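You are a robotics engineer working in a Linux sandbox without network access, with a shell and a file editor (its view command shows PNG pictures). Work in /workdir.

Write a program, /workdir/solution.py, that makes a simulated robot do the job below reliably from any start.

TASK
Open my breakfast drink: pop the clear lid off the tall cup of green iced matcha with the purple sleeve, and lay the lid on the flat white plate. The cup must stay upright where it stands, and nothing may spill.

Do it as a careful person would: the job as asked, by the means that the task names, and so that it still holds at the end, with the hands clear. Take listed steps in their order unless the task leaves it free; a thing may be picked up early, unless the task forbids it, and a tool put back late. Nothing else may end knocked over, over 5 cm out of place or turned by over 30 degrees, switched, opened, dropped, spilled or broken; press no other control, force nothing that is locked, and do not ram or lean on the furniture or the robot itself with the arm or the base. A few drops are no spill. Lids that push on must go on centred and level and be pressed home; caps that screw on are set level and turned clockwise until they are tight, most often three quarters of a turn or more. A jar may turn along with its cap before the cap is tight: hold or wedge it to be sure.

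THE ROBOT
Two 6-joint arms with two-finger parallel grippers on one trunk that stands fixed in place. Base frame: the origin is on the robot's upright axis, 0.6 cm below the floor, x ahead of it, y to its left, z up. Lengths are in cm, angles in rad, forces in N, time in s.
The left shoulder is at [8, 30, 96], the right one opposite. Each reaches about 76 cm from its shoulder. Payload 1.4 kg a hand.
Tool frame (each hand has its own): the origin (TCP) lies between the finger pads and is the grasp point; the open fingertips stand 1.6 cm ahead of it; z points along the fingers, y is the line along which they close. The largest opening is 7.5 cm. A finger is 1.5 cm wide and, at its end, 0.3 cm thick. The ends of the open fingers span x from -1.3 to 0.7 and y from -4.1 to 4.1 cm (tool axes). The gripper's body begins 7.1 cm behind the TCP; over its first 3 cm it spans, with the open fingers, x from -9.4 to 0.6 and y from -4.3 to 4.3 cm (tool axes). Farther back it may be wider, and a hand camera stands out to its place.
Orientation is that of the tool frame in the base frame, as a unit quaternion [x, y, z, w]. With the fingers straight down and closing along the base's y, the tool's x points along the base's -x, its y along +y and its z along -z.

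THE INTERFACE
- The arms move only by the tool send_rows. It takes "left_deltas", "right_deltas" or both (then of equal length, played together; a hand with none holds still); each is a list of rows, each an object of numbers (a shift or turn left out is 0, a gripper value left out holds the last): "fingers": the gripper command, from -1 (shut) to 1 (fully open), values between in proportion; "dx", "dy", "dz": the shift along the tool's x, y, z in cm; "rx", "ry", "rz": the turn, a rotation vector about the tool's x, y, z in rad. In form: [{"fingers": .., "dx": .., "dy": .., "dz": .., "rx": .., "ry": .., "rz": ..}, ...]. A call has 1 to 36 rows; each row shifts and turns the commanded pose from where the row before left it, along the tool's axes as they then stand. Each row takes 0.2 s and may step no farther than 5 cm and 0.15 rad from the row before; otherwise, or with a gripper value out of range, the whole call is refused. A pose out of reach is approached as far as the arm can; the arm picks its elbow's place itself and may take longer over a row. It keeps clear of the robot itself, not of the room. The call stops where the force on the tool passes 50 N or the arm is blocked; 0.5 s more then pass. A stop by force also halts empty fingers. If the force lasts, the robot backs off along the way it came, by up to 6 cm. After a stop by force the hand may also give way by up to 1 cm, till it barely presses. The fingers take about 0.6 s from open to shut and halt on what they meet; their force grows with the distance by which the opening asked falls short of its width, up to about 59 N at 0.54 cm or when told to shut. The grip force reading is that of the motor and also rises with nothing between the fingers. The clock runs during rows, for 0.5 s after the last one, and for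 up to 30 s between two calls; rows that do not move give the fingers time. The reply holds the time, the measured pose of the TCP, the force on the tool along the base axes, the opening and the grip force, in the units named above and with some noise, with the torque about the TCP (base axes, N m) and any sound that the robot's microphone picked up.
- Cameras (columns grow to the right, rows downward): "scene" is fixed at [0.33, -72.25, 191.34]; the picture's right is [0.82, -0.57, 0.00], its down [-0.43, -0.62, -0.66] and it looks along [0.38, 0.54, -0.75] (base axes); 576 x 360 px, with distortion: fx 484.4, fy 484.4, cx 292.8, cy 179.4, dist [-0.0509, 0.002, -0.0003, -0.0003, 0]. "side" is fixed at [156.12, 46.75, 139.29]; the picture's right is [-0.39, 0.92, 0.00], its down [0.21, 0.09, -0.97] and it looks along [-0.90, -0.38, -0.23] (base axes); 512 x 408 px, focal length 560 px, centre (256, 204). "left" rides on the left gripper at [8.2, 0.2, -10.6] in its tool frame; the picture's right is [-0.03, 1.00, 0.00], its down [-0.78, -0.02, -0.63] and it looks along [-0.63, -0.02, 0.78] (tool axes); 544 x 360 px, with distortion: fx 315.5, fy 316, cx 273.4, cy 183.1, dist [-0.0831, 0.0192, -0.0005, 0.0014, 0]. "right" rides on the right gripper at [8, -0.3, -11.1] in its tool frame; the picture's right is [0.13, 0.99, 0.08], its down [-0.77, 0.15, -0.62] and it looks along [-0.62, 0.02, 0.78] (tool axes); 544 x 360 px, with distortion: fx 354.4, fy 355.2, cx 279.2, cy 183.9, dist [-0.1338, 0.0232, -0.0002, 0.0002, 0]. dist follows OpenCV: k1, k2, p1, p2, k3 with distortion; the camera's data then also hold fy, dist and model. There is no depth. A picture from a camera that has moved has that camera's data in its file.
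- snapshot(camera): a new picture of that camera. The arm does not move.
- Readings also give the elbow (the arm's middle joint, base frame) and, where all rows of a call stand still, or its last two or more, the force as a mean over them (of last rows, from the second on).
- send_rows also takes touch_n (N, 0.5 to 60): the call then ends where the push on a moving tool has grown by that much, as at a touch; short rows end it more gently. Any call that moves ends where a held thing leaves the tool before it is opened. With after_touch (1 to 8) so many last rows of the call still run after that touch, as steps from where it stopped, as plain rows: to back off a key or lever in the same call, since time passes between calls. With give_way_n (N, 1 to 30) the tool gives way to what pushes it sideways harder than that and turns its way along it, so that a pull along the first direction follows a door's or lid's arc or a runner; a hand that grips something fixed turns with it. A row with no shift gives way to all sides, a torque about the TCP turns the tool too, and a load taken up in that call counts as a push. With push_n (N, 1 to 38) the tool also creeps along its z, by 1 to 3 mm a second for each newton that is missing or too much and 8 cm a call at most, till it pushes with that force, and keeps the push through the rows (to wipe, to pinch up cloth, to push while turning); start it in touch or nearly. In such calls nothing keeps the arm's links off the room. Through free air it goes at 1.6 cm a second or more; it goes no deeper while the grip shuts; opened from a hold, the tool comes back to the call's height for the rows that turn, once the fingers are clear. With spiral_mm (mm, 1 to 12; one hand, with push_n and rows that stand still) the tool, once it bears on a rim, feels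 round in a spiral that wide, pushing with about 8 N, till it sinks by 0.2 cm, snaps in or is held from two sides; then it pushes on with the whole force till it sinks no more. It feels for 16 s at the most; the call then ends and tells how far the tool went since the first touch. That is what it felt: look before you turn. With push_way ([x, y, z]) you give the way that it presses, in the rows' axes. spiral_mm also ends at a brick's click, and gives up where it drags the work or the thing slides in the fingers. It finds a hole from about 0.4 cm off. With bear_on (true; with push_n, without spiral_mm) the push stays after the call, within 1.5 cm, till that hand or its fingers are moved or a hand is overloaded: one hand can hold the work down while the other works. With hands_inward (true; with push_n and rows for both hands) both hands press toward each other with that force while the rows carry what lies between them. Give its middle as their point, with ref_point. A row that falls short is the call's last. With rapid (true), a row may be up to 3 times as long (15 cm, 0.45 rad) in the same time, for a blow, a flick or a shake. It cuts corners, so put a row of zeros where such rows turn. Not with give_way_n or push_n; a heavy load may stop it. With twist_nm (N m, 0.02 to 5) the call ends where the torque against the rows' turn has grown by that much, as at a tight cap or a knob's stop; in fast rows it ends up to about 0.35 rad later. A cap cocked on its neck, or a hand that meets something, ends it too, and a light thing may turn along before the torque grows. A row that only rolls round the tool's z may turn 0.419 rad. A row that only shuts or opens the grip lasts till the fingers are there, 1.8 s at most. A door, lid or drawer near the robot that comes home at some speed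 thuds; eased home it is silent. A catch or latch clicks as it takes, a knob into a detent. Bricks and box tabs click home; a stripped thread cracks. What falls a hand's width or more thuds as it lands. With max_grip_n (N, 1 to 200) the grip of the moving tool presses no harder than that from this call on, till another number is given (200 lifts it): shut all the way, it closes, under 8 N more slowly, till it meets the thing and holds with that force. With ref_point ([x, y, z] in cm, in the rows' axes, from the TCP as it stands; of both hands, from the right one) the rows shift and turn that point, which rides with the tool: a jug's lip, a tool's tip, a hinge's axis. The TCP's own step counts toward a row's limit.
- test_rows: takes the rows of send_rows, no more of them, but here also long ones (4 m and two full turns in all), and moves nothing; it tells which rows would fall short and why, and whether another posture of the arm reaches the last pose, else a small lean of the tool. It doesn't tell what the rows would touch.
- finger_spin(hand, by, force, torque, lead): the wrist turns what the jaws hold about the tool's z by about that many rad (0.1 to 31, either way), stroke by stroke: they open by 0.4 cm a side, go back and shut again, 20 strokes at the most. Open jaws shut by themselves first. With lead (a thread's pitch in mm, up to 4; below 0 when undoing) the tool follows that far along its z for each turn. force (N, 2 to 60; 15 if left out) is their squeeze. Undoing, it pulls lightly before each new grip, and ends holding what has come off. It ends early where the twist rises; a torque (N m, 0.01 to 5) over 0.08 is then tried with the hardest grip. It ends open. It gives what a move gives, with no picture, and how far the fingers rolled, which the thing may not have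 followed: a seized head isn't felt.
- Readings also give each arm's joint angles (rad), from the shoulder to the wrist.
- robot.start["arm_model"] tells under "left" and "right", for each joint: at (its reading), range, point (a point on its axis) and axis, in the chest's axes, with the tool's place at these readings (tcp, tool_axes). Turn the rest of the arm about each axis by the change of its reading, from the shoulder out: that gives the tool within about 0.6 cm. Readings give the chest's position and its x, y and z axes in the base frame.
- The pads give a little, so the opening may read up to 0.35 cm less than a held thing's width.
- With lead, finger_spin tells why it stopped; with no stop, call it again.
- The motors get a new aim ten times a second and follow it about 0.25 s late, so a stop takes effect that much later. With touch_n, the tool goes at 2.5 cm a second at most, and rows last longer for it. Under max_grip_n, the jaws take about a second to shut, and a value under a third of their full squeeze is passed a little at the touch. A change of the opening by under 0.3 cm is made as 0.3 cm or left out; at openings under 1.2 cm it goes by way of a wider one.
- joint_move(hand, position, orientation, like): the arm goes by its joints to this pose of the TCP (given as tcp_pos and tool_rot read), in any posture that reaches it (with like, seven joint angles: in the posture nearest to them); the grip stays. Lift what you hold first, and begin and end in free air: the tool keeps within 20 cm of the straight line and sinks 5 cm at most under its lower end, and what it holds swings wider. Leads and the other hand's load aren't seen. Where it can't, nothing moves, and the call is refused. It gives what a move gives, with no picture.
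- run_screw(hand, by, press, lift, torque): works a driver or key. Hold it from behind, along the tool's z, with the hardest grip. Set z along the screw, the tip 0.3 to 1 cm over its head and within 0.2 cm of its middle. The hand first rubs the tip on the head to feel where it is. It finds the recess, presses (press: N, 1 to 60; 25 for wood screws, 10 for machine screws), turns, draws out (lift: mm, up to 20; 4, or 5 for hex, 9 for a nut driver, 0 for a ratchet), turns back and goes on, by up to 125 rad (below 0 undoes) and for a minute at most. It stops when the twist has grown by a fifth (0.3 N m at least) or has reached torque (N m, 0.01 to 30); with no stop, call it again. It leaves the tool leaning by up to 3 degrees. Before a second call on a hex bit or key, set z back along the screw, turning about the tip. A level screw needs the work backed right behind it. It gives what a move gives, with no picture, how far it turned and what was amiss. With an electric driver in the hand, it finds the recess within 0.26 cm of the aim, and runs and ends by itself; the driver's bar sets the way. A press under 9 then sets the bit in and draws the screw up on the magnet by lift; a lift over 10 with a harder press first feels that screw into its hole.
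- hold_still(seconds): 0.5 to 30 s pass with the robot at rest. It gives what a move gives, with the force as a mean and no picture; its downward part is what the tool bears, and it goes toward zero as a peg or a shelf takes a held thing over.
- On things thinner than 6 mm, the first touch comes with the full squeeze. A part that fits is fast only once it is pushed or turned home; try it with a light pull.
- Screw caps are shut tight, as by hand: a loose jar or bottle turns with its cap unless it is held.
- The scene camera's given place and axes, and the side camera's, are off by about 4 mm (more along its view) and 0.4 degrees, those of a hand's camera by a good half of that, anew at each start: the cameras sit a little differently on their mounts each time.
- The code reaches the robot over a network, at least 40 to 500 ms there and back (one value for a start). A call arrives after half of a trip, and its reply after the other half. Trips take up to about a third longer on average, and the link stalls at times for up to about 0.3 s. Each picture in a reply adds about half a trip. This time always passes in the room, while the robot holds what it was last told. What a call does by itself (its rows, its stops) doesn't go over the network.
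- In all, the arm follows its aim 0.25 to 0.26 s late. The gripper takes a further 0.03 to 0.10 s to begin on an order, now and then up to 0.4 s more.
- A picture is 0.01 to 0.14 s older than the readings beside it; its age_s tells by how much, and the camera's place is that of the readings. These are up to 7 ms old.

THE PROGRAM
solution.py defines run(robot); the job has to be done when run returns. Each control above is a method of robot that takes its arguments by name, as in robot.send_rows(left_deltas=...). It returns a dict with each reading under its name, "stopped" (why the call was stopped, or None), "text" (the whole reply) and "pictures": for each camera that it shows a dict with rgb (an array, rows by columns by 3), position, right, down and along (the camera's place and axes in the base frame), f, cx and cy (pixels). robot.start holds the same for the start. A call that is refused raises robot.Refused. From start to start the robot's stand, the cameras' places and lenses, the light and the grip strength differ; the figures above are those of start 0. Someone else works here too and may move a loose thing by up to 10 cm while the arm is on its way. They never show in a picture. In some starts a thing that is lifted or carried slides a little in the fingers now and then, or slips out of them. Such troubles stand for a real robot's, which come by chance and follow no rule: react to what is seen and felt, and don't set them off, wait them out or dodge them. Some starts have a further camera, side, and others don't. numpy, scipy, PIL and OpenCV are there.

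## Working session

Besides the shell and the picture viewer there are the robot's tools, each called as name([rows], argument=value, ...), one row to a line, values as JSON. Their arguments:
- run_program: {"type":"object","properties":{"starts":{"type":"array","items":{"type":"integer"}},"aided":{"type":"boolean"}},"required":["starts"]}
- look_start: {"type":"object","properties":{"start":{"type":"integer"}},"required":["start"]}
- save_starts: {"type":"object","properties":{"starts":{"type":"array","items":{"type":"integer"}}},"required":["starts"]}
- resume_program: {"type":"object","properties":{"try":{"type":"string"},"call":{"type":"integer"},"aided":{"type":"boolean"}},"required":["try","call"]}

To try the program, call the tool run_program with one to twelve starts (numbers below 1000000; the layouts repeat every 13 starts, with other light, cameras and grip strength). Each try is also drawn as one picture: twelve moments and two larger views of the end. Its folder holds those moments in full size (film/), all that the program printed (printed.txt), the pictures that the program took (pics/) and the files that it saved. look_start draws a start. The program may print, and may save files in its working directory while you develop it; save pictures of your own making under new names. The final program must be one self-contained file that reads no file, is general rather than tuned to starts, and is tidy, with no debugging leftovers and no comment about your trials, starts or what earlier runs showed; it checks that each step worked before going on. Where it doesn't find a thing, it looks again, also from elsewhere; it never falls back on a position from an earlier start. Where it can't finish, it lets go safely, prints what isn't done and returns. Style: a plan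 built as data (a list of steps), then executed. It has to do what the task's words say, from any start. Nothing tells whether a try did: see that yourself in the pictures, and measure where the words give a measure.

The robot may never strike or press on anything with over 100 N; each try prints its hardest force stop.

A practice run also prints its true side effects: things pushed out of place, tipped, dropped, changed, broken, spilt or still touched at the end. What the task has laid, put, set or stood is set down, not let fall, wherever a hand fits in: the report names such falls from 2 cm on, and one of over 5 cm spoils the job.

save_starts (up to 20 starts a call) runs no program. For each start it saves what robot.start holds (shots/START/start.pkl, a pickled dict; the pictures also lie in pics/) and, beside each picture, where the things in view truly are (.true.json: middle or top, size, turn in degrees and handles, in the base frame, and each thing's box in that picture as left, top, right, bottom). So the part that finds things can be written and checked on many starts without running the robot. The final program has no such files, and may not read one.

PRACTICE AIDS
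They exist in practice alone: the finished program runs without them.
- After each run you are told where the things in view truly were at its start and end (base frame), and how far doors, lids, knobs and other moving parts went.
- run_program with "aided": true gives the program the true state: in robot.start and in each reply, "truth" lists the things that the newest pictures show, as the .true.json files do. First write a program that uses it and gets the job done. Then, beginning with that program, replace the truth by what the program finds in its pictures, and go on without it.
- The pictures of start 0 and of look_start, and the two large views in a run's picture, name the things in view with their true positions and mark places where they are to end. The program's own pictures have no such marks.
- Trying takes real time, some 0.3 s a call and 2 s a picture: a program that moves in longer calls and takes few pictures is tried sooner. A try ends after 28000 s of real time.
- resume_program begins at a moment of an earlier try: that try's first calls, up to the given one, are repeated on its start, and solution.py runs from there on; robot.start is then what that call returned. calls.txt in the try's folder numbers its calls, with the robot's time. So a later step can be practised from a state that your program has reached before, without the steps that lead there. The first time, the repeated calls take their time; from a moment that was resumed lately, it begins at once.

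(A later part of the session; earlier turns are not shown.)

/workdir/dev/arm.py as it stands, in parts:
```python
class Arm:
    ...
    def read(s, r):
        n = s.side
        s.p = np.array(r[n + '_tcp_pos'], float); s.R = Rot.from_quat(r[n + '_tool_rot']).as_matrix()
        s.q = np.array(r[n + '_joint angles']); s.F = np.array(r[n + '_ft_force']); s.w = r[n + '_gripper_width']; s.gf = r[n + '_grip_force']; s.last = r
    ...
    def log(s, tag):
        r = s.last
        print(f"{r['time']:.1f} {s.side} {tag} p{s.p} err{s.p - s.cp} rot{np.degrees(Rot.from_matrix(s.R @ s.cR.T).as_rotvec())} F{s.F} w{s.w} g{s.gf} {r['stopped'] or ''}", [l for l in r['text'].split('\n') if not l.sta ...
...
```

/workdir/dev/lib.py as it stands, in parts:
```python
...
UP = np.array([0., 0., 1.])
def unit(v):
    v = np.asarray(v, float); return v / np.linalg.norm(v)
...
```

run_program(starts=[13], aided=true)

```text
start 13: the program ran to its end; ended at 53 s after 46 calls; force stops 0; side effects: none; picture: runs/003_start13/film.png
truly, at the start (base frame, cm): iced matcha cup middle [62.8, -18.2, 99.5], turned 86.0 degrees; cutlery drawer middle [57.8, -13.4, 74.7], slid to 0.0 (shut 0.0, open 38.0); side plate middle [57.5, 7.2, 92.9], turned 86.0 degrees; towel drawer middle [61.7, 43.5, 74.7], slid to 0.0 (shut 0.0, open 38.0); sip lid middle [62.8, -18.2, 107.3], turned 86.0 degrees
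truly, at the end (base frame, cm): iced matcha cup middle [62.8, -18.2, 99.5], turned 86.0 degrees; sip lid middle [62.8, -18.2, 107.3], turned 86.0 degrees; glass vase middle [85.5, -26.3, 104.0], turned 38.0 degrees; side plate middle [57.5, 7.2, 92.9], turned 86.0 degrees; paper straw middle [81.2, -10.4, 92.2], turned -151.0 degrees; pudding lid middle [70.6, -43.8, 99.3], turned 101.0 degrees; chia pudding cup middle [70.6, -43.8, 95.7], turned 101.0 degrees; green cap middle [93.3, -9.4, 101.0], turned 155.0 degrees; cutlery drawer middle [57.8, -13.4, 74.7], slid to 0.0 (shut 0.0, open 38.0); flower food bottle middle [93.3, -9.4, 96.6], turned 155.0 degrees; teaspoon middle [84.3, -41.9, 92.6], turned 153.0 degrees; cereal bowl middle [59.8, -58.4, 95.6], turned 82.0 degrees
truly, parts that move: cutlery drawer slides from 0 (shut) to 380 (open) mm: 0 at the start, 0 to 0 on the way, 0 at the end; towel drawer slides from 0 (shut) to 380 (open) mm: 0 at the start, 0 to 0 on the way, 0 at the end
 49.05 -21.01 108.05] err[-0.04  0.04  0.25] rot[-0.44 -0.16 -0.03] F[-0.5 -0.4  1.5] w7.49 g0.1  
23.4 right d p[ 49.13 -21.   108.04] err[0.04 0.05 0.44] rot[-0.36 -0.44 -0.08] F[ 1.1 -0.7  2.6] w7.49 g0.0  
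24.4 right d p[ 49.22 -21.   107.86] err[0.13 0.05 0.46] rot[-0.36 -0.44 -0.08] F[ 0.5 -1.2  4.3] w7.49 g0.1  
25.4 right d p[ 49.26 -21.04 107.59] err[0.17 0.01 0.39] rot[-0.42 -0.39 -0.03] F[0.3 0.3 2.6] w7.49 g0.1  
26.4 right d p[ 49.26 -21.09 107.43] err[ 0.17 -0.04  0.43] rot[-0.48 -0.34 -0.08] F[0.5 0.2 1.6] w7.49 g0.0  
27.4 right f p[ 49.32 -21.01 107.26] err[ 0.03 -0.    0.26] rot[-0.48 -0.34 -0.08] F[-0.3  0.1  1.3] w7.49 g0.0  
28.4 right f p[ 49.41 -20.97 106.93] err[-0.07 -0.   -0.07] rot[-0.47  0.07 -0.03] F[-1.9  0.1  0.7] w7.49 g0.0  
29.4 right f p[ 49.54 -20.97 106.61] err[-0.14 -0.04 -0.39] rot[-0.4   0.53  0.08] F[ 0.5 -0.1 -0.9] w7.49 g0.0  
30.3 right f p[ 49.71 -20.95 106.67] err[-0.17 -0.07 -0.33] rot[-0.34  0.48  0.03] F[-4.8 -1.5 -0.9] w7.49 g0.1  
31.3 right f p[ 49.87 -20.87 106.62] err[-0.2  -0.03 -0.38] rot[-0.4   0.53  0.08] F[-2.9 -1.9 -1.1] w7.49 g0.0  
32.3 right l p[ 49.91 -20.61 106.64] err[-0.12  0.04 -0.36] rot[-0.4   0.53  0.08] F[-3.3 -1.  -0.5] w7.49 g0.0  
33.3 right l p[ 49.9  -20.44 106.63] err[-0.09  0.01 -0.37] rot[-0.4   0.53  0.08] F[-3.7 -1.2 -0.8] w7.49 g0.0  
34.3 right l p[ 49.87 -20.3  106.62] err[-0.08 -0.04 -0.38] rot[-0.34  0.48  0.03] F[-1.   0.4  0.2] w7.49 g0.1  
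35.3 right l p[ 49.87 -20.13 106.65] err[-0.04 -0.07 -0.35] rot[-0.34  0.48  0.03] F[-0.1 -1.4  0. ] w7.49 g0.1  
36.2 right l p[ 49.85 -19.92 106.63] err[-0.02 -0.06 -0.37] rot[-0.34  0.48  0.03] F[ 2.2 -0.6 -1.2] w7.49 g0.1  
37.4 right lid p[ 54.5  -19.64 106.81] err[-0.47  0.19 -0.19] rot[-0.4   0.53  0.08] F[-5.9 -0.6  0.1] w3.04 g0.0  
41.4 left lid p[ 55.85 -11.83 107.45] err[-0.09  0.55  0.45] rot[-0.48 -0.13  0.26] F[-5.5  5.8 -0.6] w7.49 g0.1  
44.1 left lid p[ 48.55  -5.93 106.42] err[ 0.24 -0.02 -0.58] rot[ 0.2   0.72 -0.25] F[ 4.8 -3.6  0.4] w7.49 g0.0  
47.2 left lid p[ 51.13  -8.3  114.18] err[-0.23  0.19  0.18] rot[-0.04 -0.59  0.3 ] F[-1.7  1.2 -0.8] w7.49 g0.0  
49.2 right lid p[ 43.01 -22.24 106.85] err[-0.21  0.03 -0.15] rot[ 0.09  0.31 -0.24] F[-2.8  1.2  0.2] w3.04 g0.1  
50.8 left lid p[ 59.1  -15.27 116.55] err[-1.41  0.99  0.55] rot[-0.87 -1.35  0.08] F[-7.4  6.1 -2.2] w7.49 g0.0  ['left hand out of reach, approached as far as the arm can: row 4 (row 4: the arm is stretched; short by 1.5 cm and 0.017 rad)']
```

```bash
cd /workdir; head -18 runs/003_start13/printed.txt | cut -c1-200; cat > dev/sheet.py <<'E'
import sys,glob,cv2,numpy as np
# sheet.py out cols scale files...
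out,cols,sc=sys.argv[1],int(sys.argv[2]),float(sys.argv[3]); fs=sys.argv[4:]
ims=[]
for f in fs:
    im=cv2.resize(cv2.imread(f),None,fx=sc,fy=sc,interpolation=cv2.INTER_CUBIC if sc>1 else cv2.INTER_AREA)
    cv2.putText(im,f.split('/')[-3][:14]+' '+f.split('/')[-1][:-4],(4,14),0,.45,(0,255,255),1); ims.append(im)
H=max(i.shape[0] for i in ims);W=max(i.shape[1] for i in ims)
S=np.zeros((H*((len(ims)+cols-1)//cols),W*cols,3),np.uint8)
for k,i in enumerate(ims): S[k//cols*H:k//cols*H+i.shape[0],k%cols*W:k%cols*W+i.shape[1]]=i
cv2.imwrite(out,S)
E
python3 dev/sheet.py v/a.png 3 1.1 $(ls runs/003_start13/pics/*.png | grep -v 000_)
```

```text
1.3 left up p[30.61 30.07 99.53] err[ 0.01  0.09 -0.47] rot[0.  0.8 0. ] F[-2.4 -0.1 -3.7] w7.49 g0.1  
3.5 left ready p[ 38.04  29.97 115.98] err[ 0.04 -0.03 -0.02] rot[ 0.31  0.6  -0.1 ] F[ 2.3 -0.7  4. ] w7.49 g0.1  
4.8 right up p[ 29.85 -24.48  99.71] err[ 0.04  0.04 -0.29] rot[-0.11  0.57  0.12] F[-0.8 -1.9 -2.5] w7.49 g0.1  
7.0 right ready p[ 37.85 -29.96 116.14] err[-0.15  0.04  0.14] rot[ 0.05  0.19 -0.1 ] F[-1.1  0.6 -3.2] w7.49 g0.0  
10.2 right lid p[ 49.23 -21.13 107.35] err[ 0.14 -0.08  0.35] rot[-0.4   0.02 -0.08] F[ 0.7 -0.8  2.9] w7.49 g0.1  
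11.6 right u p[ 49.23 -21.14 107.34] err[ 0.14 -0.09  0.14] rot[-0.47  0.07 -0.03] F[ 0.1 -0.6  0.7] w7.49 g0.0  
12.6 right u p[ 49.22 -21.05 107.31] err[ 0.13 -0.   -0.09] rot[-0.47  0.07 -0.03] F[ 0.1 -0.7 -1.7] w7.49 g0.0  
13.6 right u p[ 49.16 -20.98 107.36] err[ 0.07  0.07 -0.24] rot[-0.42  0.13  0.03] F[-0.8 -1.   1.9] w7.49 g0.2  
14.6 right u p[ 49.16 -21.01 107.35] err[ 0.07  0.04 -0.45] rot[-0.42  0.13  0.03] F[-0.7 -0.4 -1. ] w7.49 g0.1  
15.6 right u p[ 49.11 -21.02 107.36] err[ 0.02  0.03 -0.64] rot[-0.44  0.36  0.03] F[ 0.3 -0.4 -2.7] w7.49 g0.1  
16.6 right u p[ 49.02 -21.01 107.46] err[-0.07  0.04 -0.74] rot[-0.49  0.3  -0.03] F[-0.3 -0.2 -2.7] w7.49 g0.0  
17.5 right u p[ 48.97 -20.99 107.75] err[-0.12  0.06 -0.65] rot[-0.44  0.36  0.03] F[-3.1 -1.5 -3.6] w7.49 g0.0  
18.5 right u p[ 48.98 -20.99 107.92] err[-0.11  0.06 -0.68] rot[-0.44  0.36  0.03] F[-0.5  0.  -2.5] w7.49 g0.1  
19.5 right d p[ 48.98 -20.99 107.92] err[-0.11  0.06 -0.48] rot[-0.44  0.36  0.03] F[-0.6 -0.2 -1.1] w7.49 g0.1  
20.5 right d p[ 48.99 -21.   107.93] err[-0.1   0.05 -0.27] rot[-0.44  0.36  0.03] F[-1.1 -0.5  0.7] w7.49 g0.2  
21.5 right d p[ 49.01 -21.06 108.03] err[-0.08 -0.01  0.03] rot[-0.47  0.07 -0.03] F[-1.6  0.8  0.8] w7.49 g0.0  
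22.5 right d p[ 49.05 -21.01 108.05] err[-0.04  0.04  0.25] rot[-0.44 -0.16 -0.03] F[-0.5 -0.4  1.5] w7.49 g0.1  
23.4 right d p[ 49.13 -21.   108.04] err[0.04 0.05 0.44] rot[-0.36 -0.44 -0.08] F[ 1.1 -0.7  2.6] w7.49 g0.0  
```

View /workdir/v/a.png

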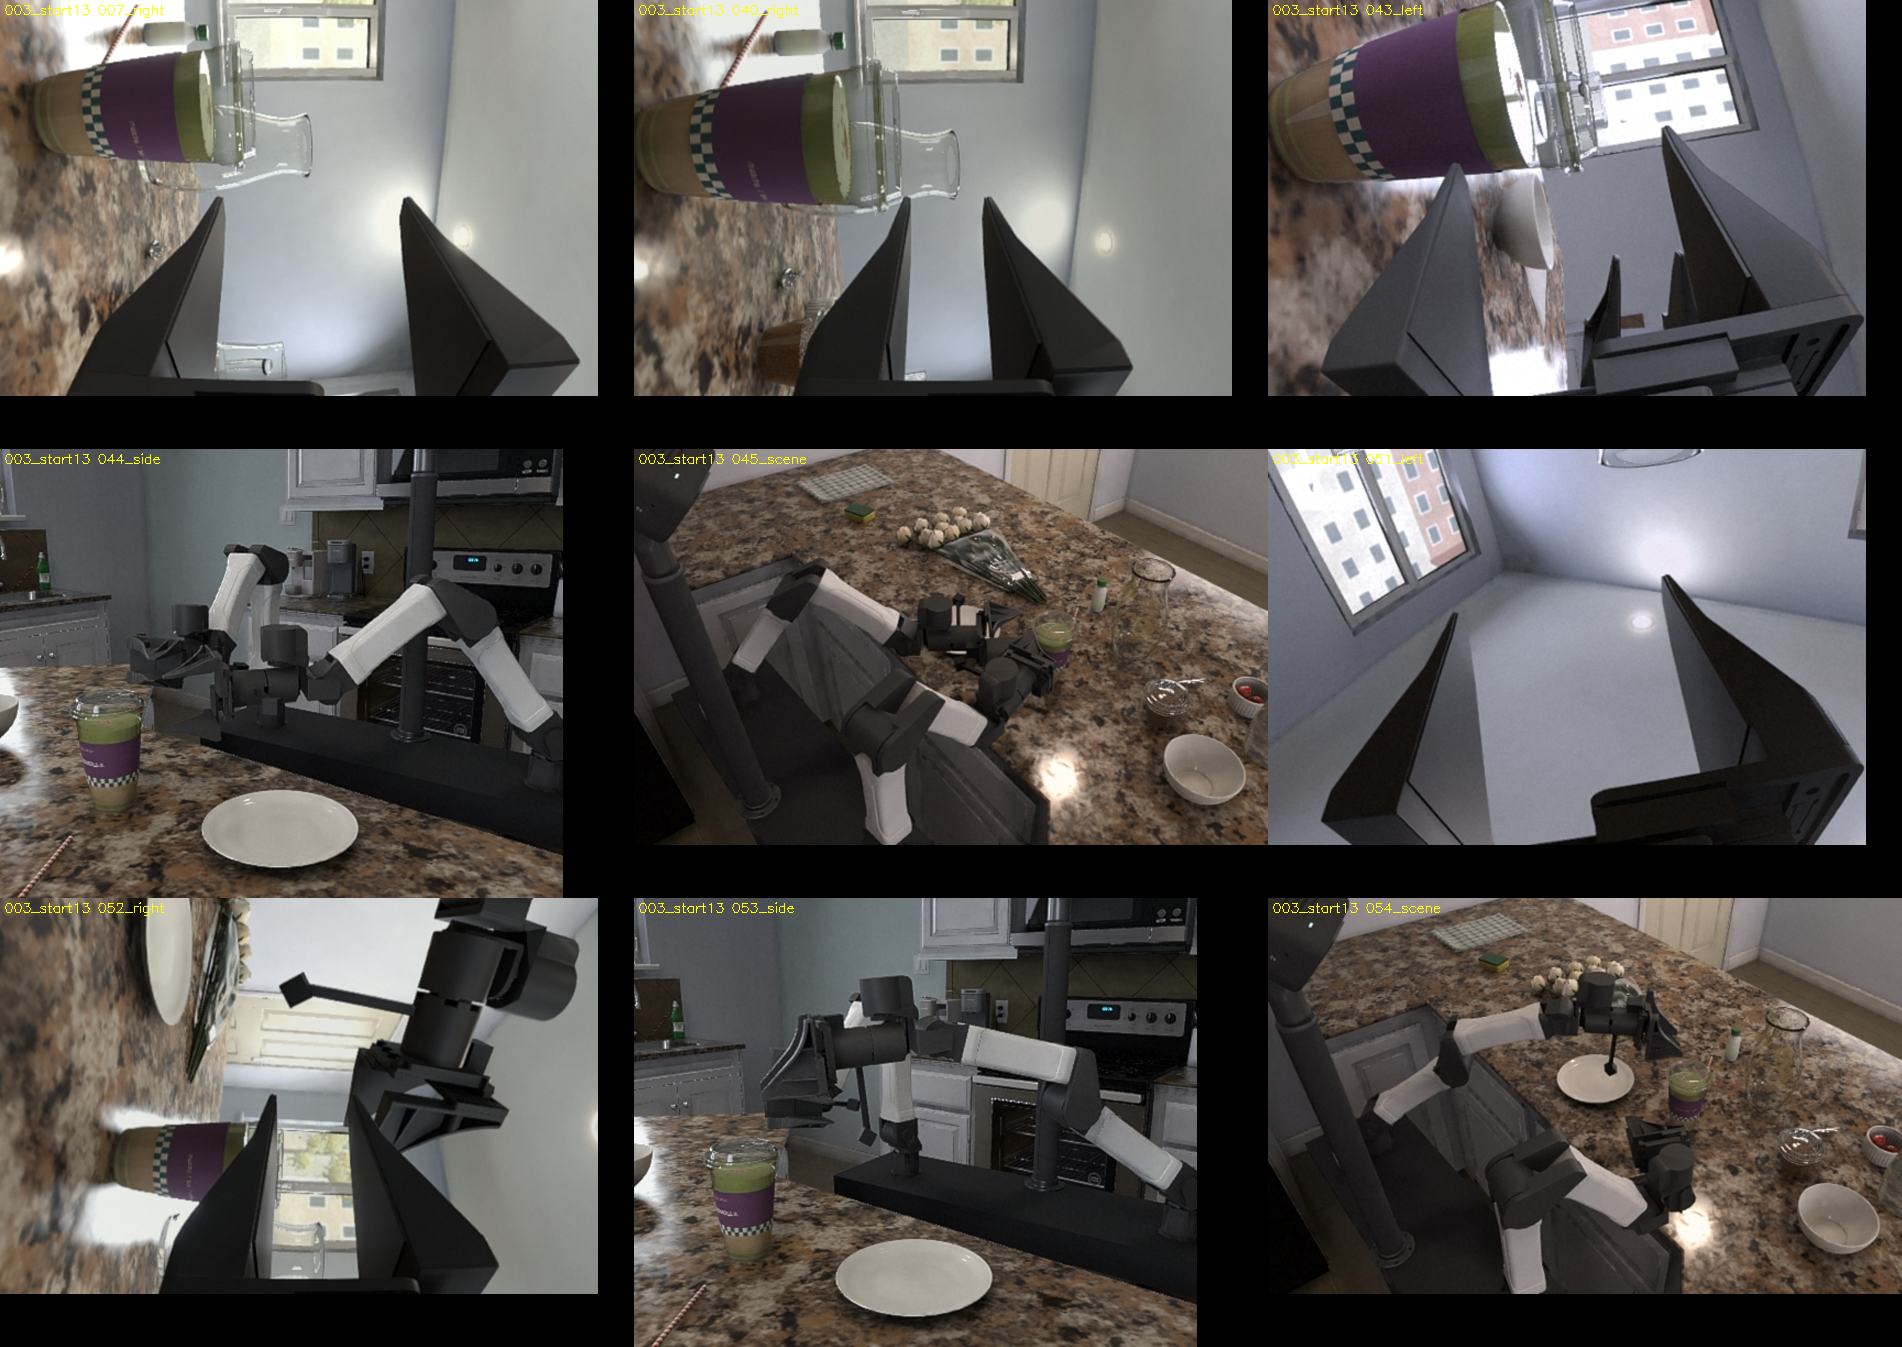

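```bash
cd /workdir; python3 -c "
import cv2,numpy as np
a=cv2.imread('runs/003_start13/pics/040_right.png')[30:220,130:270]
b=cv2.imread('runs/003_start13/pics/043_left.png')[0:190,180:320]
c=cv2.imread('runs/002_start13/pics/011_right.png')[20:210,260:400]
d=cv2.imread('runs/003_start13/pics/007_right.png')[0:190,130:270]
o=[cv2.resize(cv2.rotate(i,cv2.ROTATE_90_COUNTERCLOCKWISE),None,fx=4.5,fy=4.5,interpolation=cv2.INTER_CUBIC) for i in (a,b,c,d)]
cv2.imwrite('v/z.png',np.vstack([np.hstack(o[:2]),np.hstack(o[2:])]))
"; cat runs/003_start13/pics/040_right.json
```

```text
{"position": [42.03, -13.73, 105.58], "right": [0.0214, 0.0035, 0.9998], "down": [-0.365, -0.9309, 0.011], "along": [0.9307, -0.3652, -0.0187], "f": 314.2, "cx": 257.8, "cy": 183.7, "fy": 314.6, "dist": [-0.1102, 0.0149, 0.0001, 0.0007, 0], "model": "radial", "age_s": 0.036}
```

View /workdir/v/z.png

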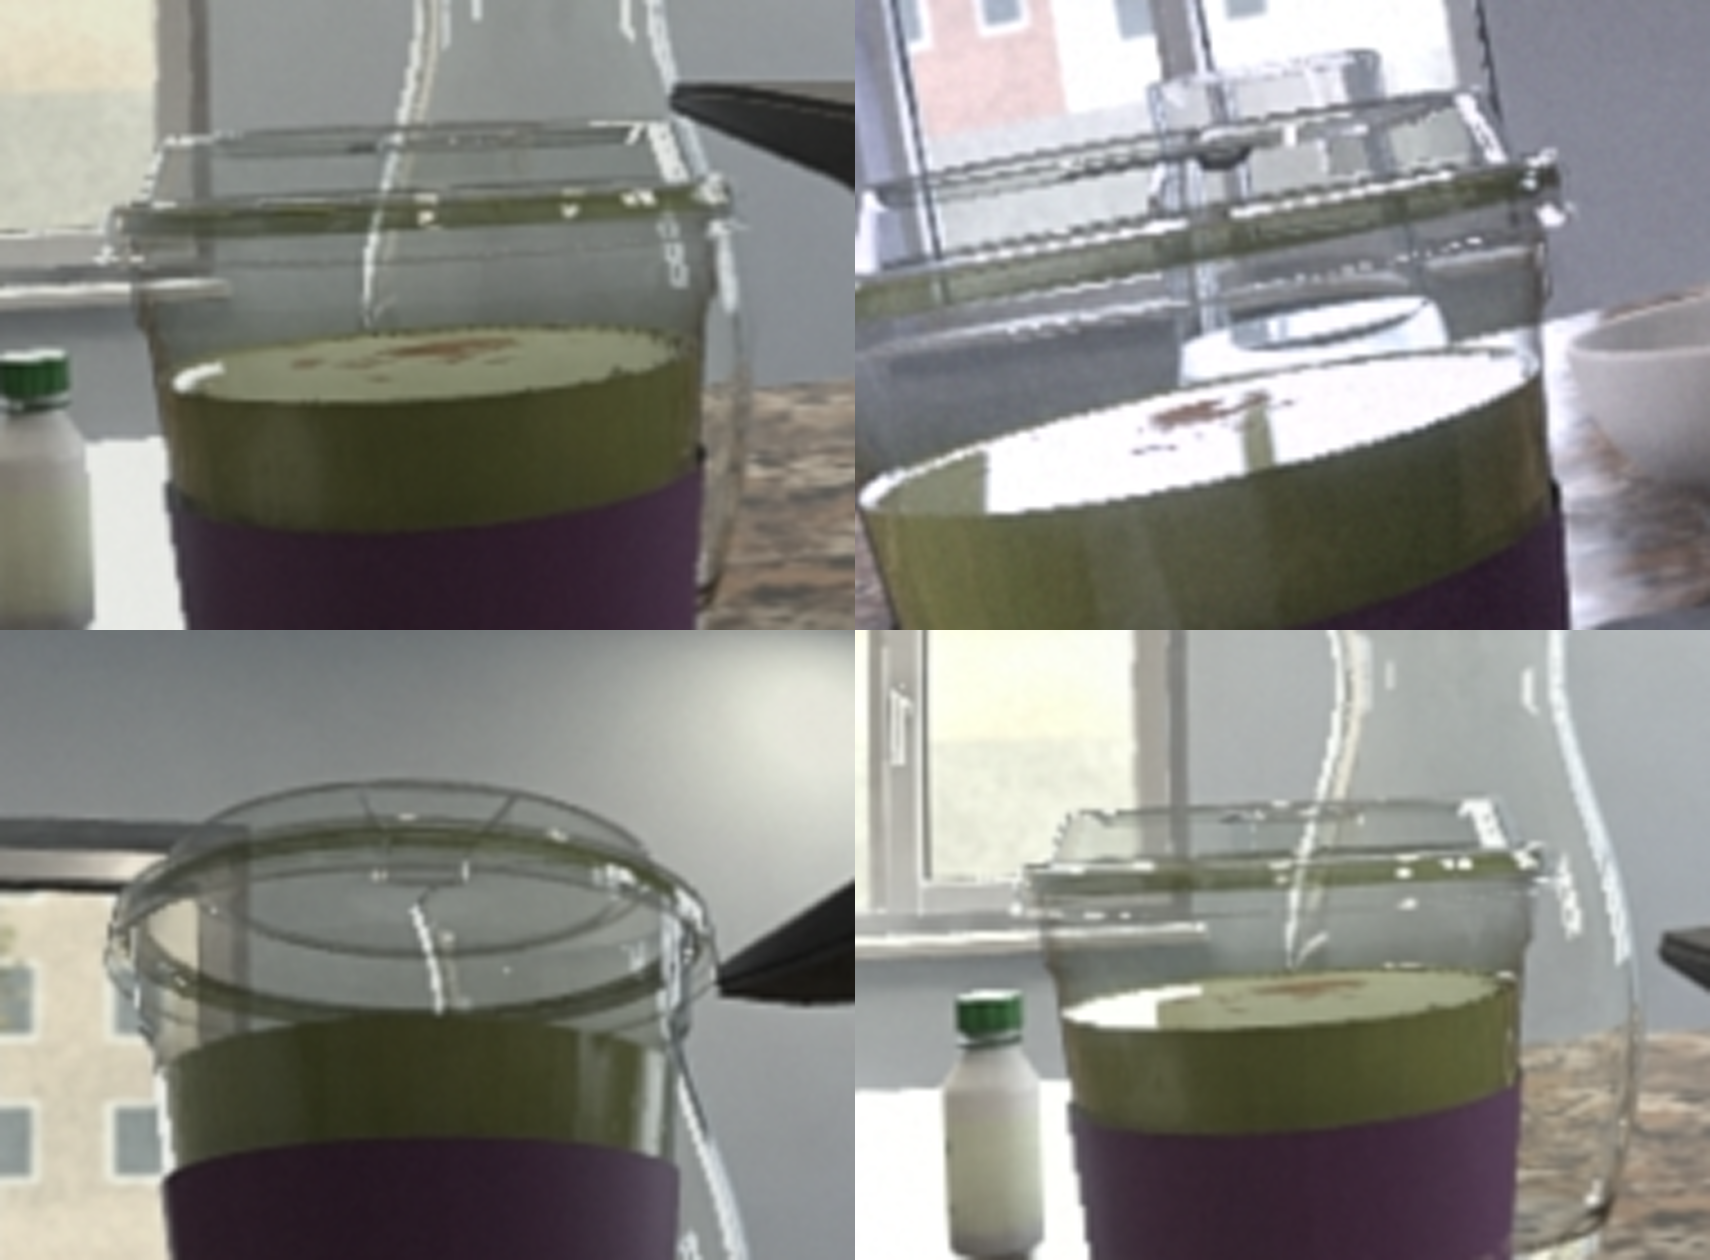

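```bash
cd /workdir/dev; cat > vis.py <<'E'
from scipy.ndimage import map_coordinates
SLEEVE = np.array([[5.2, 3.75], [10.6, 4.35]])   # height, radius of lower and upper edge
class View:
    def __init__(s, pic):
        s.rgb = np.asarray(pic['rgb']).astype(np.float32)
        s.o = np.array(pic['position'], float)
        U, _, Vt = np.linalg.svd(np.column_stack([pic['right'], pic['down'], pic['along']])); s.R = U @ Vt
        s.K = np.array([[pic['f'], 0, pic['cx']], [0, pic.get('fy', pic['f']), pic['cy']], [0, 0, 1.]])
        s.dist = np.array(pic.get('dist', np.zeros(5)), float)
    def project(s, P):
        c = (np.atleast_2d(P) - s.o) @ s.R
        x, y = (c[:, :2] / np.maximum(c[:, 2:], 1e-3)).T
        k1, k2, p1, p2, k3 = s.dist
        r2 = np.minimum(x * x + y * y, 2.); g = 1 + r2 * (k1 + r2 * (k2 + r2 * k3))
        u = x * g + 2 * p1 * x * y + p2 * (r2 + 2 * x * x); v = y * g + p1 * (r2 + 2 * y * y) + 2 * p2 * x * y
        return np.column_stack([u * s.K[0, 0] + s.K[0, 2], v * s.K[1, 1] + s.K[1, 2]])
    def rays(s, px):
        n = cv2.undistortPoints(np.asarray(px, float).reshape(-1, 1, 2), s.K, s.dist).reshape(-1, 2)
        d = np.column_stack([n, np.ones(len(n))]) @ s.R.T
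        return d / np.linalg.norm(d, axis=1, keepdims=True)
    def sample(s, px, img=None):
        img = s.rgb if img is None else img
        px = np.asarray(px, np.float32)
        return cv2.remap(img, px[..., 0], px[..., 1], cv2.INTER_LINEAR, borderMode=cv2.BORDER_REPLICATE)
    def inside(s, px, m=1):
        h, w = s.rgb.shape[:2]
        return (px[..., 0] >= m) & (px[..., 0] <= w - 1 - m) & (px[..., 1] >= m) & (px[..., 1] <= h - 1 - m)
def purpleness(rgb):
    l = np.log(rgb + 8.)
    return np.minimum(l[..., 0], l[..., 2]) - l[..., 1]
E
cat > util.py <<'E'
import json,glob,cv2,numpy as np
def load(path):
    d=json.load(open(path[:-4]+'.json')); d['rgb']=cv2.imread(path)[...,::-1].copy(); return d
def true(s):
    th={}
    for f in glob.glob(f'/workdir/shots/{s}/pics/*.true.json'):
        for t in json.load(open(f))['things']: th[t['name']]=t
    return th
E
cat > t2.py <<'E'
exec(open('lib.py').read()); exec(open('vis.py').read())
from util import *
fs=[f'../shots/{s}/pics/000_{c}.png' for s in range(20) for c in ('scene','side')]+sorted(glob.glob('../runs/003*/pics/0[04][037]_[lr]*.png'))
for f in fs:
    v=View(load(f)); p=purpleness(cv2.GaussianBlur(v.rgb,(0,0),1))
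    n,lab,st,ce=cv2.connectedComponentsWithStats((p>0.13).astype(np.uint8))
    o=np.argsort(-st[1:,4])[:2]+1
    print(f[3:-4].replace('/pics/000',''),[(int(st[i,4]),round(float(np.percentile(p[lab==i],70)),2),np.median(v.rgb[lab==i],0).astype(int).tolist()) for i in o])
E
python3 t2.py
```

```text
shots/0_scene [(288, 0.29, [57, 40, 59])]
shots/0_side [(815, 0.34, [84, 57, 85]), (16, 0.15, [69, 25, 32])]
shots/1_scene [(228, 0.26, [48, 33, 46])]
shots/1_side [(1437, 0.31, [73, 48, 68])]
shots/2_scene [(330, 0.27, [40, 27, 37]), (1, 0.13, [4, 1, 4])]
shots/2_side [(1288, 0.39, [78, 48, 74]), (17, 0.15, [62, 15, 19])]
shots/3_scene [(174, 0.22, [48, 30, 40]), (12, 0.22, [18, 7, 13])]
shots/3_side [(1759, 0.29, [62, 42, 58])]
shots/4_scene [(266, 0.3, [47, 32, 45])]
shots/4_side [(645, 0.33, [47, 32, 48])]
shots/5_scene [(258, 0.25, [49, 35, 50])]
shots/5_side [(660, 0.34, [50, 31, 47])]
shots/6_scene [(365, 0.24, [50, 35, 48])]
shots/6_side [(1052, 0.29, [81, 54, 74])]
shots/7_scene [(294, 0.27, [47, 34, 48])]
shots/7_side [(1165, 0.28, [71, 41, 57])]
shots/8_scene [(350, 0.28, [47, 29, 41])]
shots/8_side [(1547, 0.33, [62, 40, 59])]
shots/9_scene [(159, 0.3, [52, 34, 49])]
shots/9_side [(925, 0.34, [81, 54, 78])]
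shots/10_scene [(255, 0.31, [49, 33, 47])]
shots/10_side [(1655, 0.38, [70, 46, 74])]
shots/11_scene [(296, 0.28, [58, 40, 55])]
shots/11_side [(775, 0.33, [47, 31, 47])]
shots/12_scene [(401, 0.33, [36, 22, 33])]
shots/12_side [(526, 0.21, [66, 43, 55]), (24, 0.16, [66, 45, 57])]
shots/13_scene [(304, 0.24, [52, 33, 44])]
shots/13_side [(1364, 0.29, [69, 46, 64])]
shots/14_scene [(275, 0.3, [51, 36, 54]), (18, 0.19, [4, 2, 5])]
shots/14_side [(1272, 0.29, [87, 58, 79])]
shots/15_scene [(135, 0.24, [34, 22, 30])]
shots/15_side [(1431, 0.26, [65, 49, 71])]
shots/16_scene [(282, 0.36, [45, 26, 41]), (20, 0.21, [24, 15, 21])]
shots/16_side [(1720, 0.29, [74, 51, 70]), (1, 0.14, [2, 0, 2])]
shots/17_scene [(1066, 0.32, [71, 48, 68])]
shots/17_side [(687, 0.29, [48, 30, 43]), (1, 0.13, [7, 3, 6])]
shots/18_scene [(395, 0.3, [44, 31, 47])]
shots/18_side [(1715, 0.35, [71, 48, 75]), (31, 0.15, [65, 51, 63])]
shots/19_scene [(231, 0.29, [34, 21, 29]), (1, 0.13, [19, 15, 20])]
shots/19_side [(1040, 0.25, [74, 56, 73])]
runs/003_start13_left [(4, 0.16, [3, 1, 3])]
runs/003_start13_right []
runs/003_start13/pics/007_right [(5578, 0.27, [57, 39, 53])]
runs/003_start13/pics/040_right [(8114, 0.28, [44, 30, 41])]
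runs/003_start13/pics/043_left [(12665, 0.32, [50, 34, 49])]
```

```bash
cd /workdir/dev; cat >> vis.py <<'E'
def outline(view, foot, axis, size, sleeve=None, n=24):
    """Pixels round the visible part of the sleeve, with outward normals."""
    (z0, r0), (z1, r1) = (SLEEVE if sleeve is None else sleeve) * size
    rel = view.o - foot; h = rel @ axis; rad = rel - h * axis; d = np.linalg.norm(rad)
    e1 = rad / d; e2 = np.cross(axis, e1)
    lim = np.arccos(np.clip((r0 + (r1 - r0) * (h - z0) / (z1 - z0)) / d, -.9, .9))
    arc = np.arcsin(np.linspace(-.93, .93, n) * np.sin(lim)); up = np.linspace(.1, .9, n); one = np.ones(n)
    phi = np.r_[arc, lim * one, -arc, -lim * one]; t = np.r_[0 * one, up, one, 1 - up]
    def at(phi, t):
        r = r0 + (r1 - r0) * t
        return view.project(foot + np.outer(z0 + (z1 - z0) * t, axis) + np.outer(r * np.cos(phi), e1) + np.outer(r * np.sin(phi), e2))
    px = at(phi, t)
    tan = at(phi + .01 * np.r_[one, 0 * one, -one, 0 * one], t + .01 * np.r_[0 * one, one, 0 * one, -one]) - px
    tan /= np.linalg.norm(tan, axis=1, keepdims=True) + 1e-12
    return px, np.column_stack([-tan[:, 1], tan[:, 0]])
def sleeve_blob(view):
    p = purpleness(cv2.GaussianBlur(view.rgb, (0, 0), 1))
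    m = ((p > .13) & (view.rgb.max(2) > 14)).astype(np.uint8)
    m = cv2.morphologyEx(cv2.morphologyEx(m, cv2.MORPH_OPEN, np.ones((3, 3))), cv2.MORPH_CLOSE, np.ones((5, 5)))
    n, lab, st, _ = cv2.connectedComponentsWithStats(m)
    if n < 2 or st[1:, 4].max() < 50: return None
    m = lab == 1 + st[1:, 4].argmax()
    return np.argwhere(m)[:, ::-1].astype(float), np.percentile(p[m], 70)
def sleeve_edges(view, px, nrm, reach, level):
    t = np.arange(-reach - 4, reach + 4.01, .25)
    line = px[:, None] + t[None, :, None] * nrm[:, None]; tan = nrm[:, None, ::-1] * [1, -1]
    prof = sum(view.sample(line + k * tan) for k in (-1, 0, 1)) / 3
    score = np.cumsum(np.clip(purpleness(prof) - level / 2, -level / 2, level / 2), axis=1)
    found = np.full(len(px), np.nan)
    for i in range(len(px)):
        j = score[i].argmax()
        if not 14 <= j < len(t) - 14 or not view.inside(line[i, j], 3): continue
        a, b = prof[i, j - 13:j - 7].mean(0), prof[i, j + 8:j + 14].mean(0)
        mix = np.clip((prof[i, j - 10:j + 11] - a) @ (b - a) / ((b - a) @ (b - a) + 1e-6), 0, 1)
        found[i] = t[j + 10] + .125 - .25 * mix.sum()
    return px + found[:, None] * nrm
def fit_cup(view, size=1., foot=None, axis=UP, lean=.1):
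    blob = sleeve_blob(view)
    if blob is None: return None
    pts, level = blob
    mid = SLEEVE[:, 0].mean() * size
    if foot is None:
        rays = view.rays(pts); c = unit(rays.mean(0)); w = rays @ unit(np.cross(c, axis))
        dist = 2 * SLEEVE[:, 1].mean() * size / (np.percentile(w, 99) - np.percentile(w, 1) + 2 / view.K[0, 0])
        foot = view.o + c * (dist - 3 * size) + 3 * size * unit(c - (c @ axis) * axis) - mid * axis
    x = np.r_[foot + mid * axis, axis[:2] / axis[2]]; x0 = x.copy()
    def pose(x):
        a = unit([x[3], x[4], 1.]); return x[:3] - mid * a, a
    wide = view.K[0, 0] * 8 / np.linalg.norm(x[:3] - view.o)
    for reach, soft in ((.25 * wide, 3), (.15 * wide, 1.5), (4, .6), (3, .4)):
        px, nrm = outline(view, *pose(x), size)
        e = sleeve_edges(view, px, nrm, max(3, round(reach)), level); ok = np.isfinite(e[:, 0])
        if ok.sum() < 20: return None
        def res(x):
            return np.r_[((outline(view, *pose(x), size)[0] - e) * nrm).sum(1)[ok], (x[3:] - x0[3:]) * .3 / lean]
        sol = least_squares(res, x, loss='cauchy', f_scale=soft, x_scale=[1, 1, 1, .1, .1]); x = sol.x
    good = np.zeros(len(ok), bool); good[ok] = np.abs(sol.fun[:-2]) < 1
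    foot, axis = pose(x)
    return dict(foot=foot, axis=axis, mid=x[:3], seen=good.reshape(4, -1).mean(1), rms=np.median(np.abs(sol.fun)), edges=e, nrm=nrm, good=good)
E
cat > t3.py <<'E'
exec(open('lib.py').read()); exec(open('vis.py').read())
from util import *
import time
# sleeve model from the fixed cameras with truth
for rnd in range(2):
  D=[]
  for s in range(20):
    c=true(s)['iced matcha cup']; z=c['foot_top_z']; size=(c['size'][2]/15+(z[1]-z[0])/15+c['size'][0]/9.5+c['size'][1]/9.27)/4; foot=np.r_[c['centre'][:2],z[0]]
    for cam in ['side','scene']:
        v=View(load(f'../shots/{s}/pics/000_{cam}.png')); t=time.time(); f=fit_cup(v,size,lean=.002)
        if rnd: print(s,cam,round(size,3),None if f is None else (f['foot']-foot,f['seen'],round(f['rms'],2)),round(time.time()-t,2))
        if f and cam=='side': D.append((v,foot,size,f))
  def res(x):
    S=x[:4].reshape(2,2); o=x[4:].reshape(-1,3)
    return np.concatenate([((outline(v,foot+o[i],UP,size,S)[0]-f['edges'])*f['nrm']).sum(1)[f['good']] for i,(v,foot,size,f) in enumerate(D)]+[x[4:]/.3])
  x=least_squares(res,np.r_[SLEEVE.ravel(),np.zeros(3*len(D))]).x; SLEEVE=x[:4].reshape(2,2); print(SLEEVE.ravel().round(3).tolist())
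E
python3 t3.py | sed 's/array//g;s/np.float64//'
```

```text
[5.604, 3.739, 10.853, 4.264]
0 side 1.001 (([ 0.81, -0.14, -0.25]), ([1.  , 0.79, 0.88, 0.62]), (0.1)) 0.05
0 scene 1.001 (([-1.49, -0.65,  0.94]), ([1.  , 0.29, 0.71, 0.21]), (0.09)) 0.04
1 side 1.001 (([0.68, 0.52, 0.25]), ([1.  , 0.75, 0.83, 0.54]), (0.12)) 0.05
1 scene 1.001 (([-0.4 , -0.07,  0.96]), ([1.  , 0.12, 0.67, 0.08]), (0.09)) 0.04
2 side 0.983 (([-0.15,  0.23,  0.02]), ([0.96, 0.71, 0.83, 0.42]), (0.09)) 0.05
2 scene 0.983 (([-0.35, -1.11,  0.13]), ([1.  , 0.46, 0.71, 0.38]), (0.13)) 0.04
3 side 1.02 (([ 0.36,  0.1 , -0.03]), ([0.96, 0.83, 0.88, 0.58]), (0.15)) 0.05
3 scene 1.02 (([ 0.26,  1.5 , -1.45]), ([1.  , 0.12, 0.62, 0.12]), (0.1)) 0.04
4 side 1.025 (([0.22, 0.07, 0.02]), ([1.  , 0.75, 0.79, 0.71]), (0.07)) 0.05
4 scene 1.025 (([-0.85,  0.11,  0.99]), ([1.  , 0.29, 0.71, 0.21]), (0.17)) 0.04
5 side 1.019 (([-0.61,  0.01,  0.46]), ([0.96, 0.75, 0.83, 0.71]), (0.12)) 0.04
5 scene 1.019 (([-0.4 ,  0.81, -0.43]), ([1.  , 0.38, 0.71, 0.29]), (0.07)) 0.05
6 side 1.002 (([-0.72, -0.99, -0.35]), ([0.96, 0.75, 0.83, 0.46]), (0.11)) 0.05
6 scene 1.002 (([ 0.97,  0.98, -0.45]), ([0.96, 0.46, 0.71, 0.42]), (0.12)) 0.05
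7 side 0.977 (([-0.37, -0.34, -0.24]), ([0.96, 0.71, 0.83, 0.42]), (0.15)) 0.06
7 scene 0.977 (([-0.62, -0.28,  0.43]), ([1.  , 0.33, 0.71, 0.21]), (0.1)) 0.04
8 side 1.021 (([-0.58, -0.65,  0.03]), ([0.96, 0.83, 0.88, 0.67]), (0.1)) 0.05
8 scene 1.021 (([ 1.9 , -1.31, -1.6 ]), ([0.96, 0.5 , 0.75, 0.25]), (0.16)) 0.06
9 side 1.029 (([ 0.91,  0.5 , -0.04]), ([1.  , 0.79, 0.83, 0.67]), (0.09)) 0.05
9 scene 1.029 (([-0.45,  0.53, -1.28]), ([1.  , 0.04, 0.62, 0.  ]), (0.07)) 0.05
10 side 1.025 (([ 0.05, -0.68,  0.33]), ([1.  , 0.83, 0.88, 0.62]), (0.13)) 0.05
10 scene 1.025 (([ 0.27,  0.78, -0.88]), ([1.  , 0.17, 0.62, 0.04]), (0.14)) 0.04
11 side 1.001 (([ 1.2 ,  0.2 , -0.11]), ([0.96, 0.79, 0.83, 0.54]), (0.11)) 0.05
11 scene 1.001 (([-0.27,  0.66,  0.21]), ([1.  , 0.33, 0.71, 0.25]), (0.17)) 0.05
12 side 1.023 (([-0.36, -0.65, -0.09]), ([1.  , 0.75, 0.79, 0.42]), (0.08)) 0.05
12 scene 1.023 (([-0.94,  0.01,  0.57]), ([0.96, 0.46, 0.71, 0.38]), (0.13)) 0.05
13 side 1.001 (([-0.28,  0.15,  0.03]), ([1.  , 0.83, 0.88, 0.54]), (0.1)) 0.05
13 scene 1.001 (([ 0.8 ,  0.57, -1.35]), ([0.96, 0.42, 0.71, 0.38]), (0.08)) 0.05
14 side 1.001 (([-0.87, -0.69, -0.26]), ([1.  , 0.71, 0.83, 0.33]), (0.13)) 0.05
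14 scene 1.001 (([ 0.3 ,  1.66, -1.12]), ([0.92, 0.33, 0.71, 0.33]), (0.12)) 0.04
15 side 0.983 (([0.05, 0.27, 0.37]), ([1.  , 0.88, 0.92, 0.62]), (0.14)) 0.05
15 scene 0.983 (([ 1.11, -2.51, -2.56]), ([0.92, 0.17, 0.67, 0.25]), (0.1)) 0.04
16 side 1.02 (([0.73, 0.29, 0.22]), ([1.  , 0.83, 0.88, 0.5 ]), (0.11)) 0.05
16 scene 1.02 (([ 1.88,  0.07, -0.75]), ([1.  , 0.42, 0.71, 0.33]), (0.07)) 0.04
17 side 1.025 (([ 0.63,  0.47, -0.58]), ([0.62, 0.83, 0.83, 0.83]), (0.12)) 0.05
17 scene 1.025 (([-0.43, -0.69, -0.34]), ([1.  , 0.25, 0.79, 0.58]), (0.17)) 0.06
18 side 1.019 (([0.47, 0.09, 0.1 ]), ([1.  , 0.71, 0.83, 0.54]), (0.18)) 0.05
18 scene 1.019 (([-0.44, -0.25, -0.21]), ([1.  , 0.58, 0.75, 0.54]), (0.09)) 0.04
19 side 1.002 (([-0.05, -0.16,  0.07]), ([1.  , 0.71, 0.83, 0.46]), (0.11)) 0.05
19 scene 1.002 (([ 1.17, -2.69, -2.33]), ([1.  , 0.46, 0.71, 0.5 ]), (0.14)) 0.04
[5.605, 3.742, 10.853, 4.266]
```

```bash
cd /workdir/dev; sed -i 's/^SLEEVE = .*/SLEEVE = np.array([[5.605, 3.742], [10.853, 4.266]])/' vis.py; cat >> util.py <<'E'
def ring(foot,axis,z,r,n=90):
    e1=np.cross(axis,[1,0,0]);e1/=np.linalg.norm(e1);e2=np.cross(axis,e1);p=np.linspace(0,2*np.pi,n)
    return foot+z*axis+r*(np.outer(np.cos(p),e1)+np.outer(np.sin(p),e2))
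def draw(v,f,size=1.,sc=3,rings=((14.4,5.25),(0,3.1),(16.2,4.1))):
    im=cv2.resize(v.rgb[...,::-1].astype(np.uint8),None,fx=sc,fy=sc,interpolation=cv2.INTER_CUBIC)
    def dot(p,c,r=1): cv2.circle(im,tuple(int(round((a+.5)*sc-.5)) for a in p),r,c,-1)
    if f:
        for e,g in zip(f['edges'],f['good']):
            if np.isfinite(e[0]): dot(e,(0,255,0) if g else (0,0,255),2)
        for z,r in rings:
            for p in v.project(ring(f['foot'],f['axis'],z*size,r*size)): dot(p,(255,255,0))
    return im
E
cat > t4.py <<'E'
exec(open('lib.py').read()); exec(open('vis.py').read())
from util import *
fs=['../runs/003_start13/pics/'+n+'.png' for n in ['007_right','040_right','043_left']]+['../runs/002_start13/pics/'+n+'.png' for n in ['008_right','011_right','014_left']]
ims=[]
for f in fs:
    v=View(load(f)); r=fit_cup(v)
    def res(x):
        S=SLEEVE.copy(); S[0]=x[5:7]
        return ((outline(v,x[:3],unit([x[3],x[4],1]),1,S)[0]-r['edges'])*r['nrm']).sum(1)[r['good']]
    x=least_squares(res,np.r_[r['foot'],r['axis'][:2],SLEEVE[0]])
    print(f[-13:],r['foot'],np.degrees(r['axis'][:2]),r['seen'],round(r['rms'],2),x.x[5:],np.std(x.fun).round(2))
    ims.append(draw(v,r,sc=2.5)[:600,:900])
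cv2.imwrite('../v/a.png',np.vstack([np.hstack(ims[1:3]),np.hstack(ims[4:6])]))
E
python3 t4.py
```

```text
007_right.png [ 63.35 -18.44  86.81] [7.92 0.61] [0.96 0.96 0.88 0.62] 0.16 [5.57 3.73] 0.2
040_right.png [ 63.3  -18.41  87.57] [6.68 0.92] [1.   0.96 0.88 0.83] 0.13 [5.6  3.77] 0.27
/043_left.png [ 62.57 -18.4   93.01] [-0.63  1.39] [0.96 0.75 0.92 1.  ] 0.09 [5.63 3.72] 0.23
008_right.png [ 64.23 -18.21  86.93] [6.01 0.66] [1.   1.   0.96 1.  ] 0.08 [5.59 3.76] 0.17
011_right.png [ 64.25 -18.13  87.4 ] [6.02 0.61] [1.   0.54 0.92 1.  ] 0.13 [5.56 3.76] 0.17
/014_left.png [ 62.13 -17.91  92.55] [ 0.43 -2.39] [0.46 0.   0.54 1.  ] 0.12 [3.37 4.24] 0.14
```

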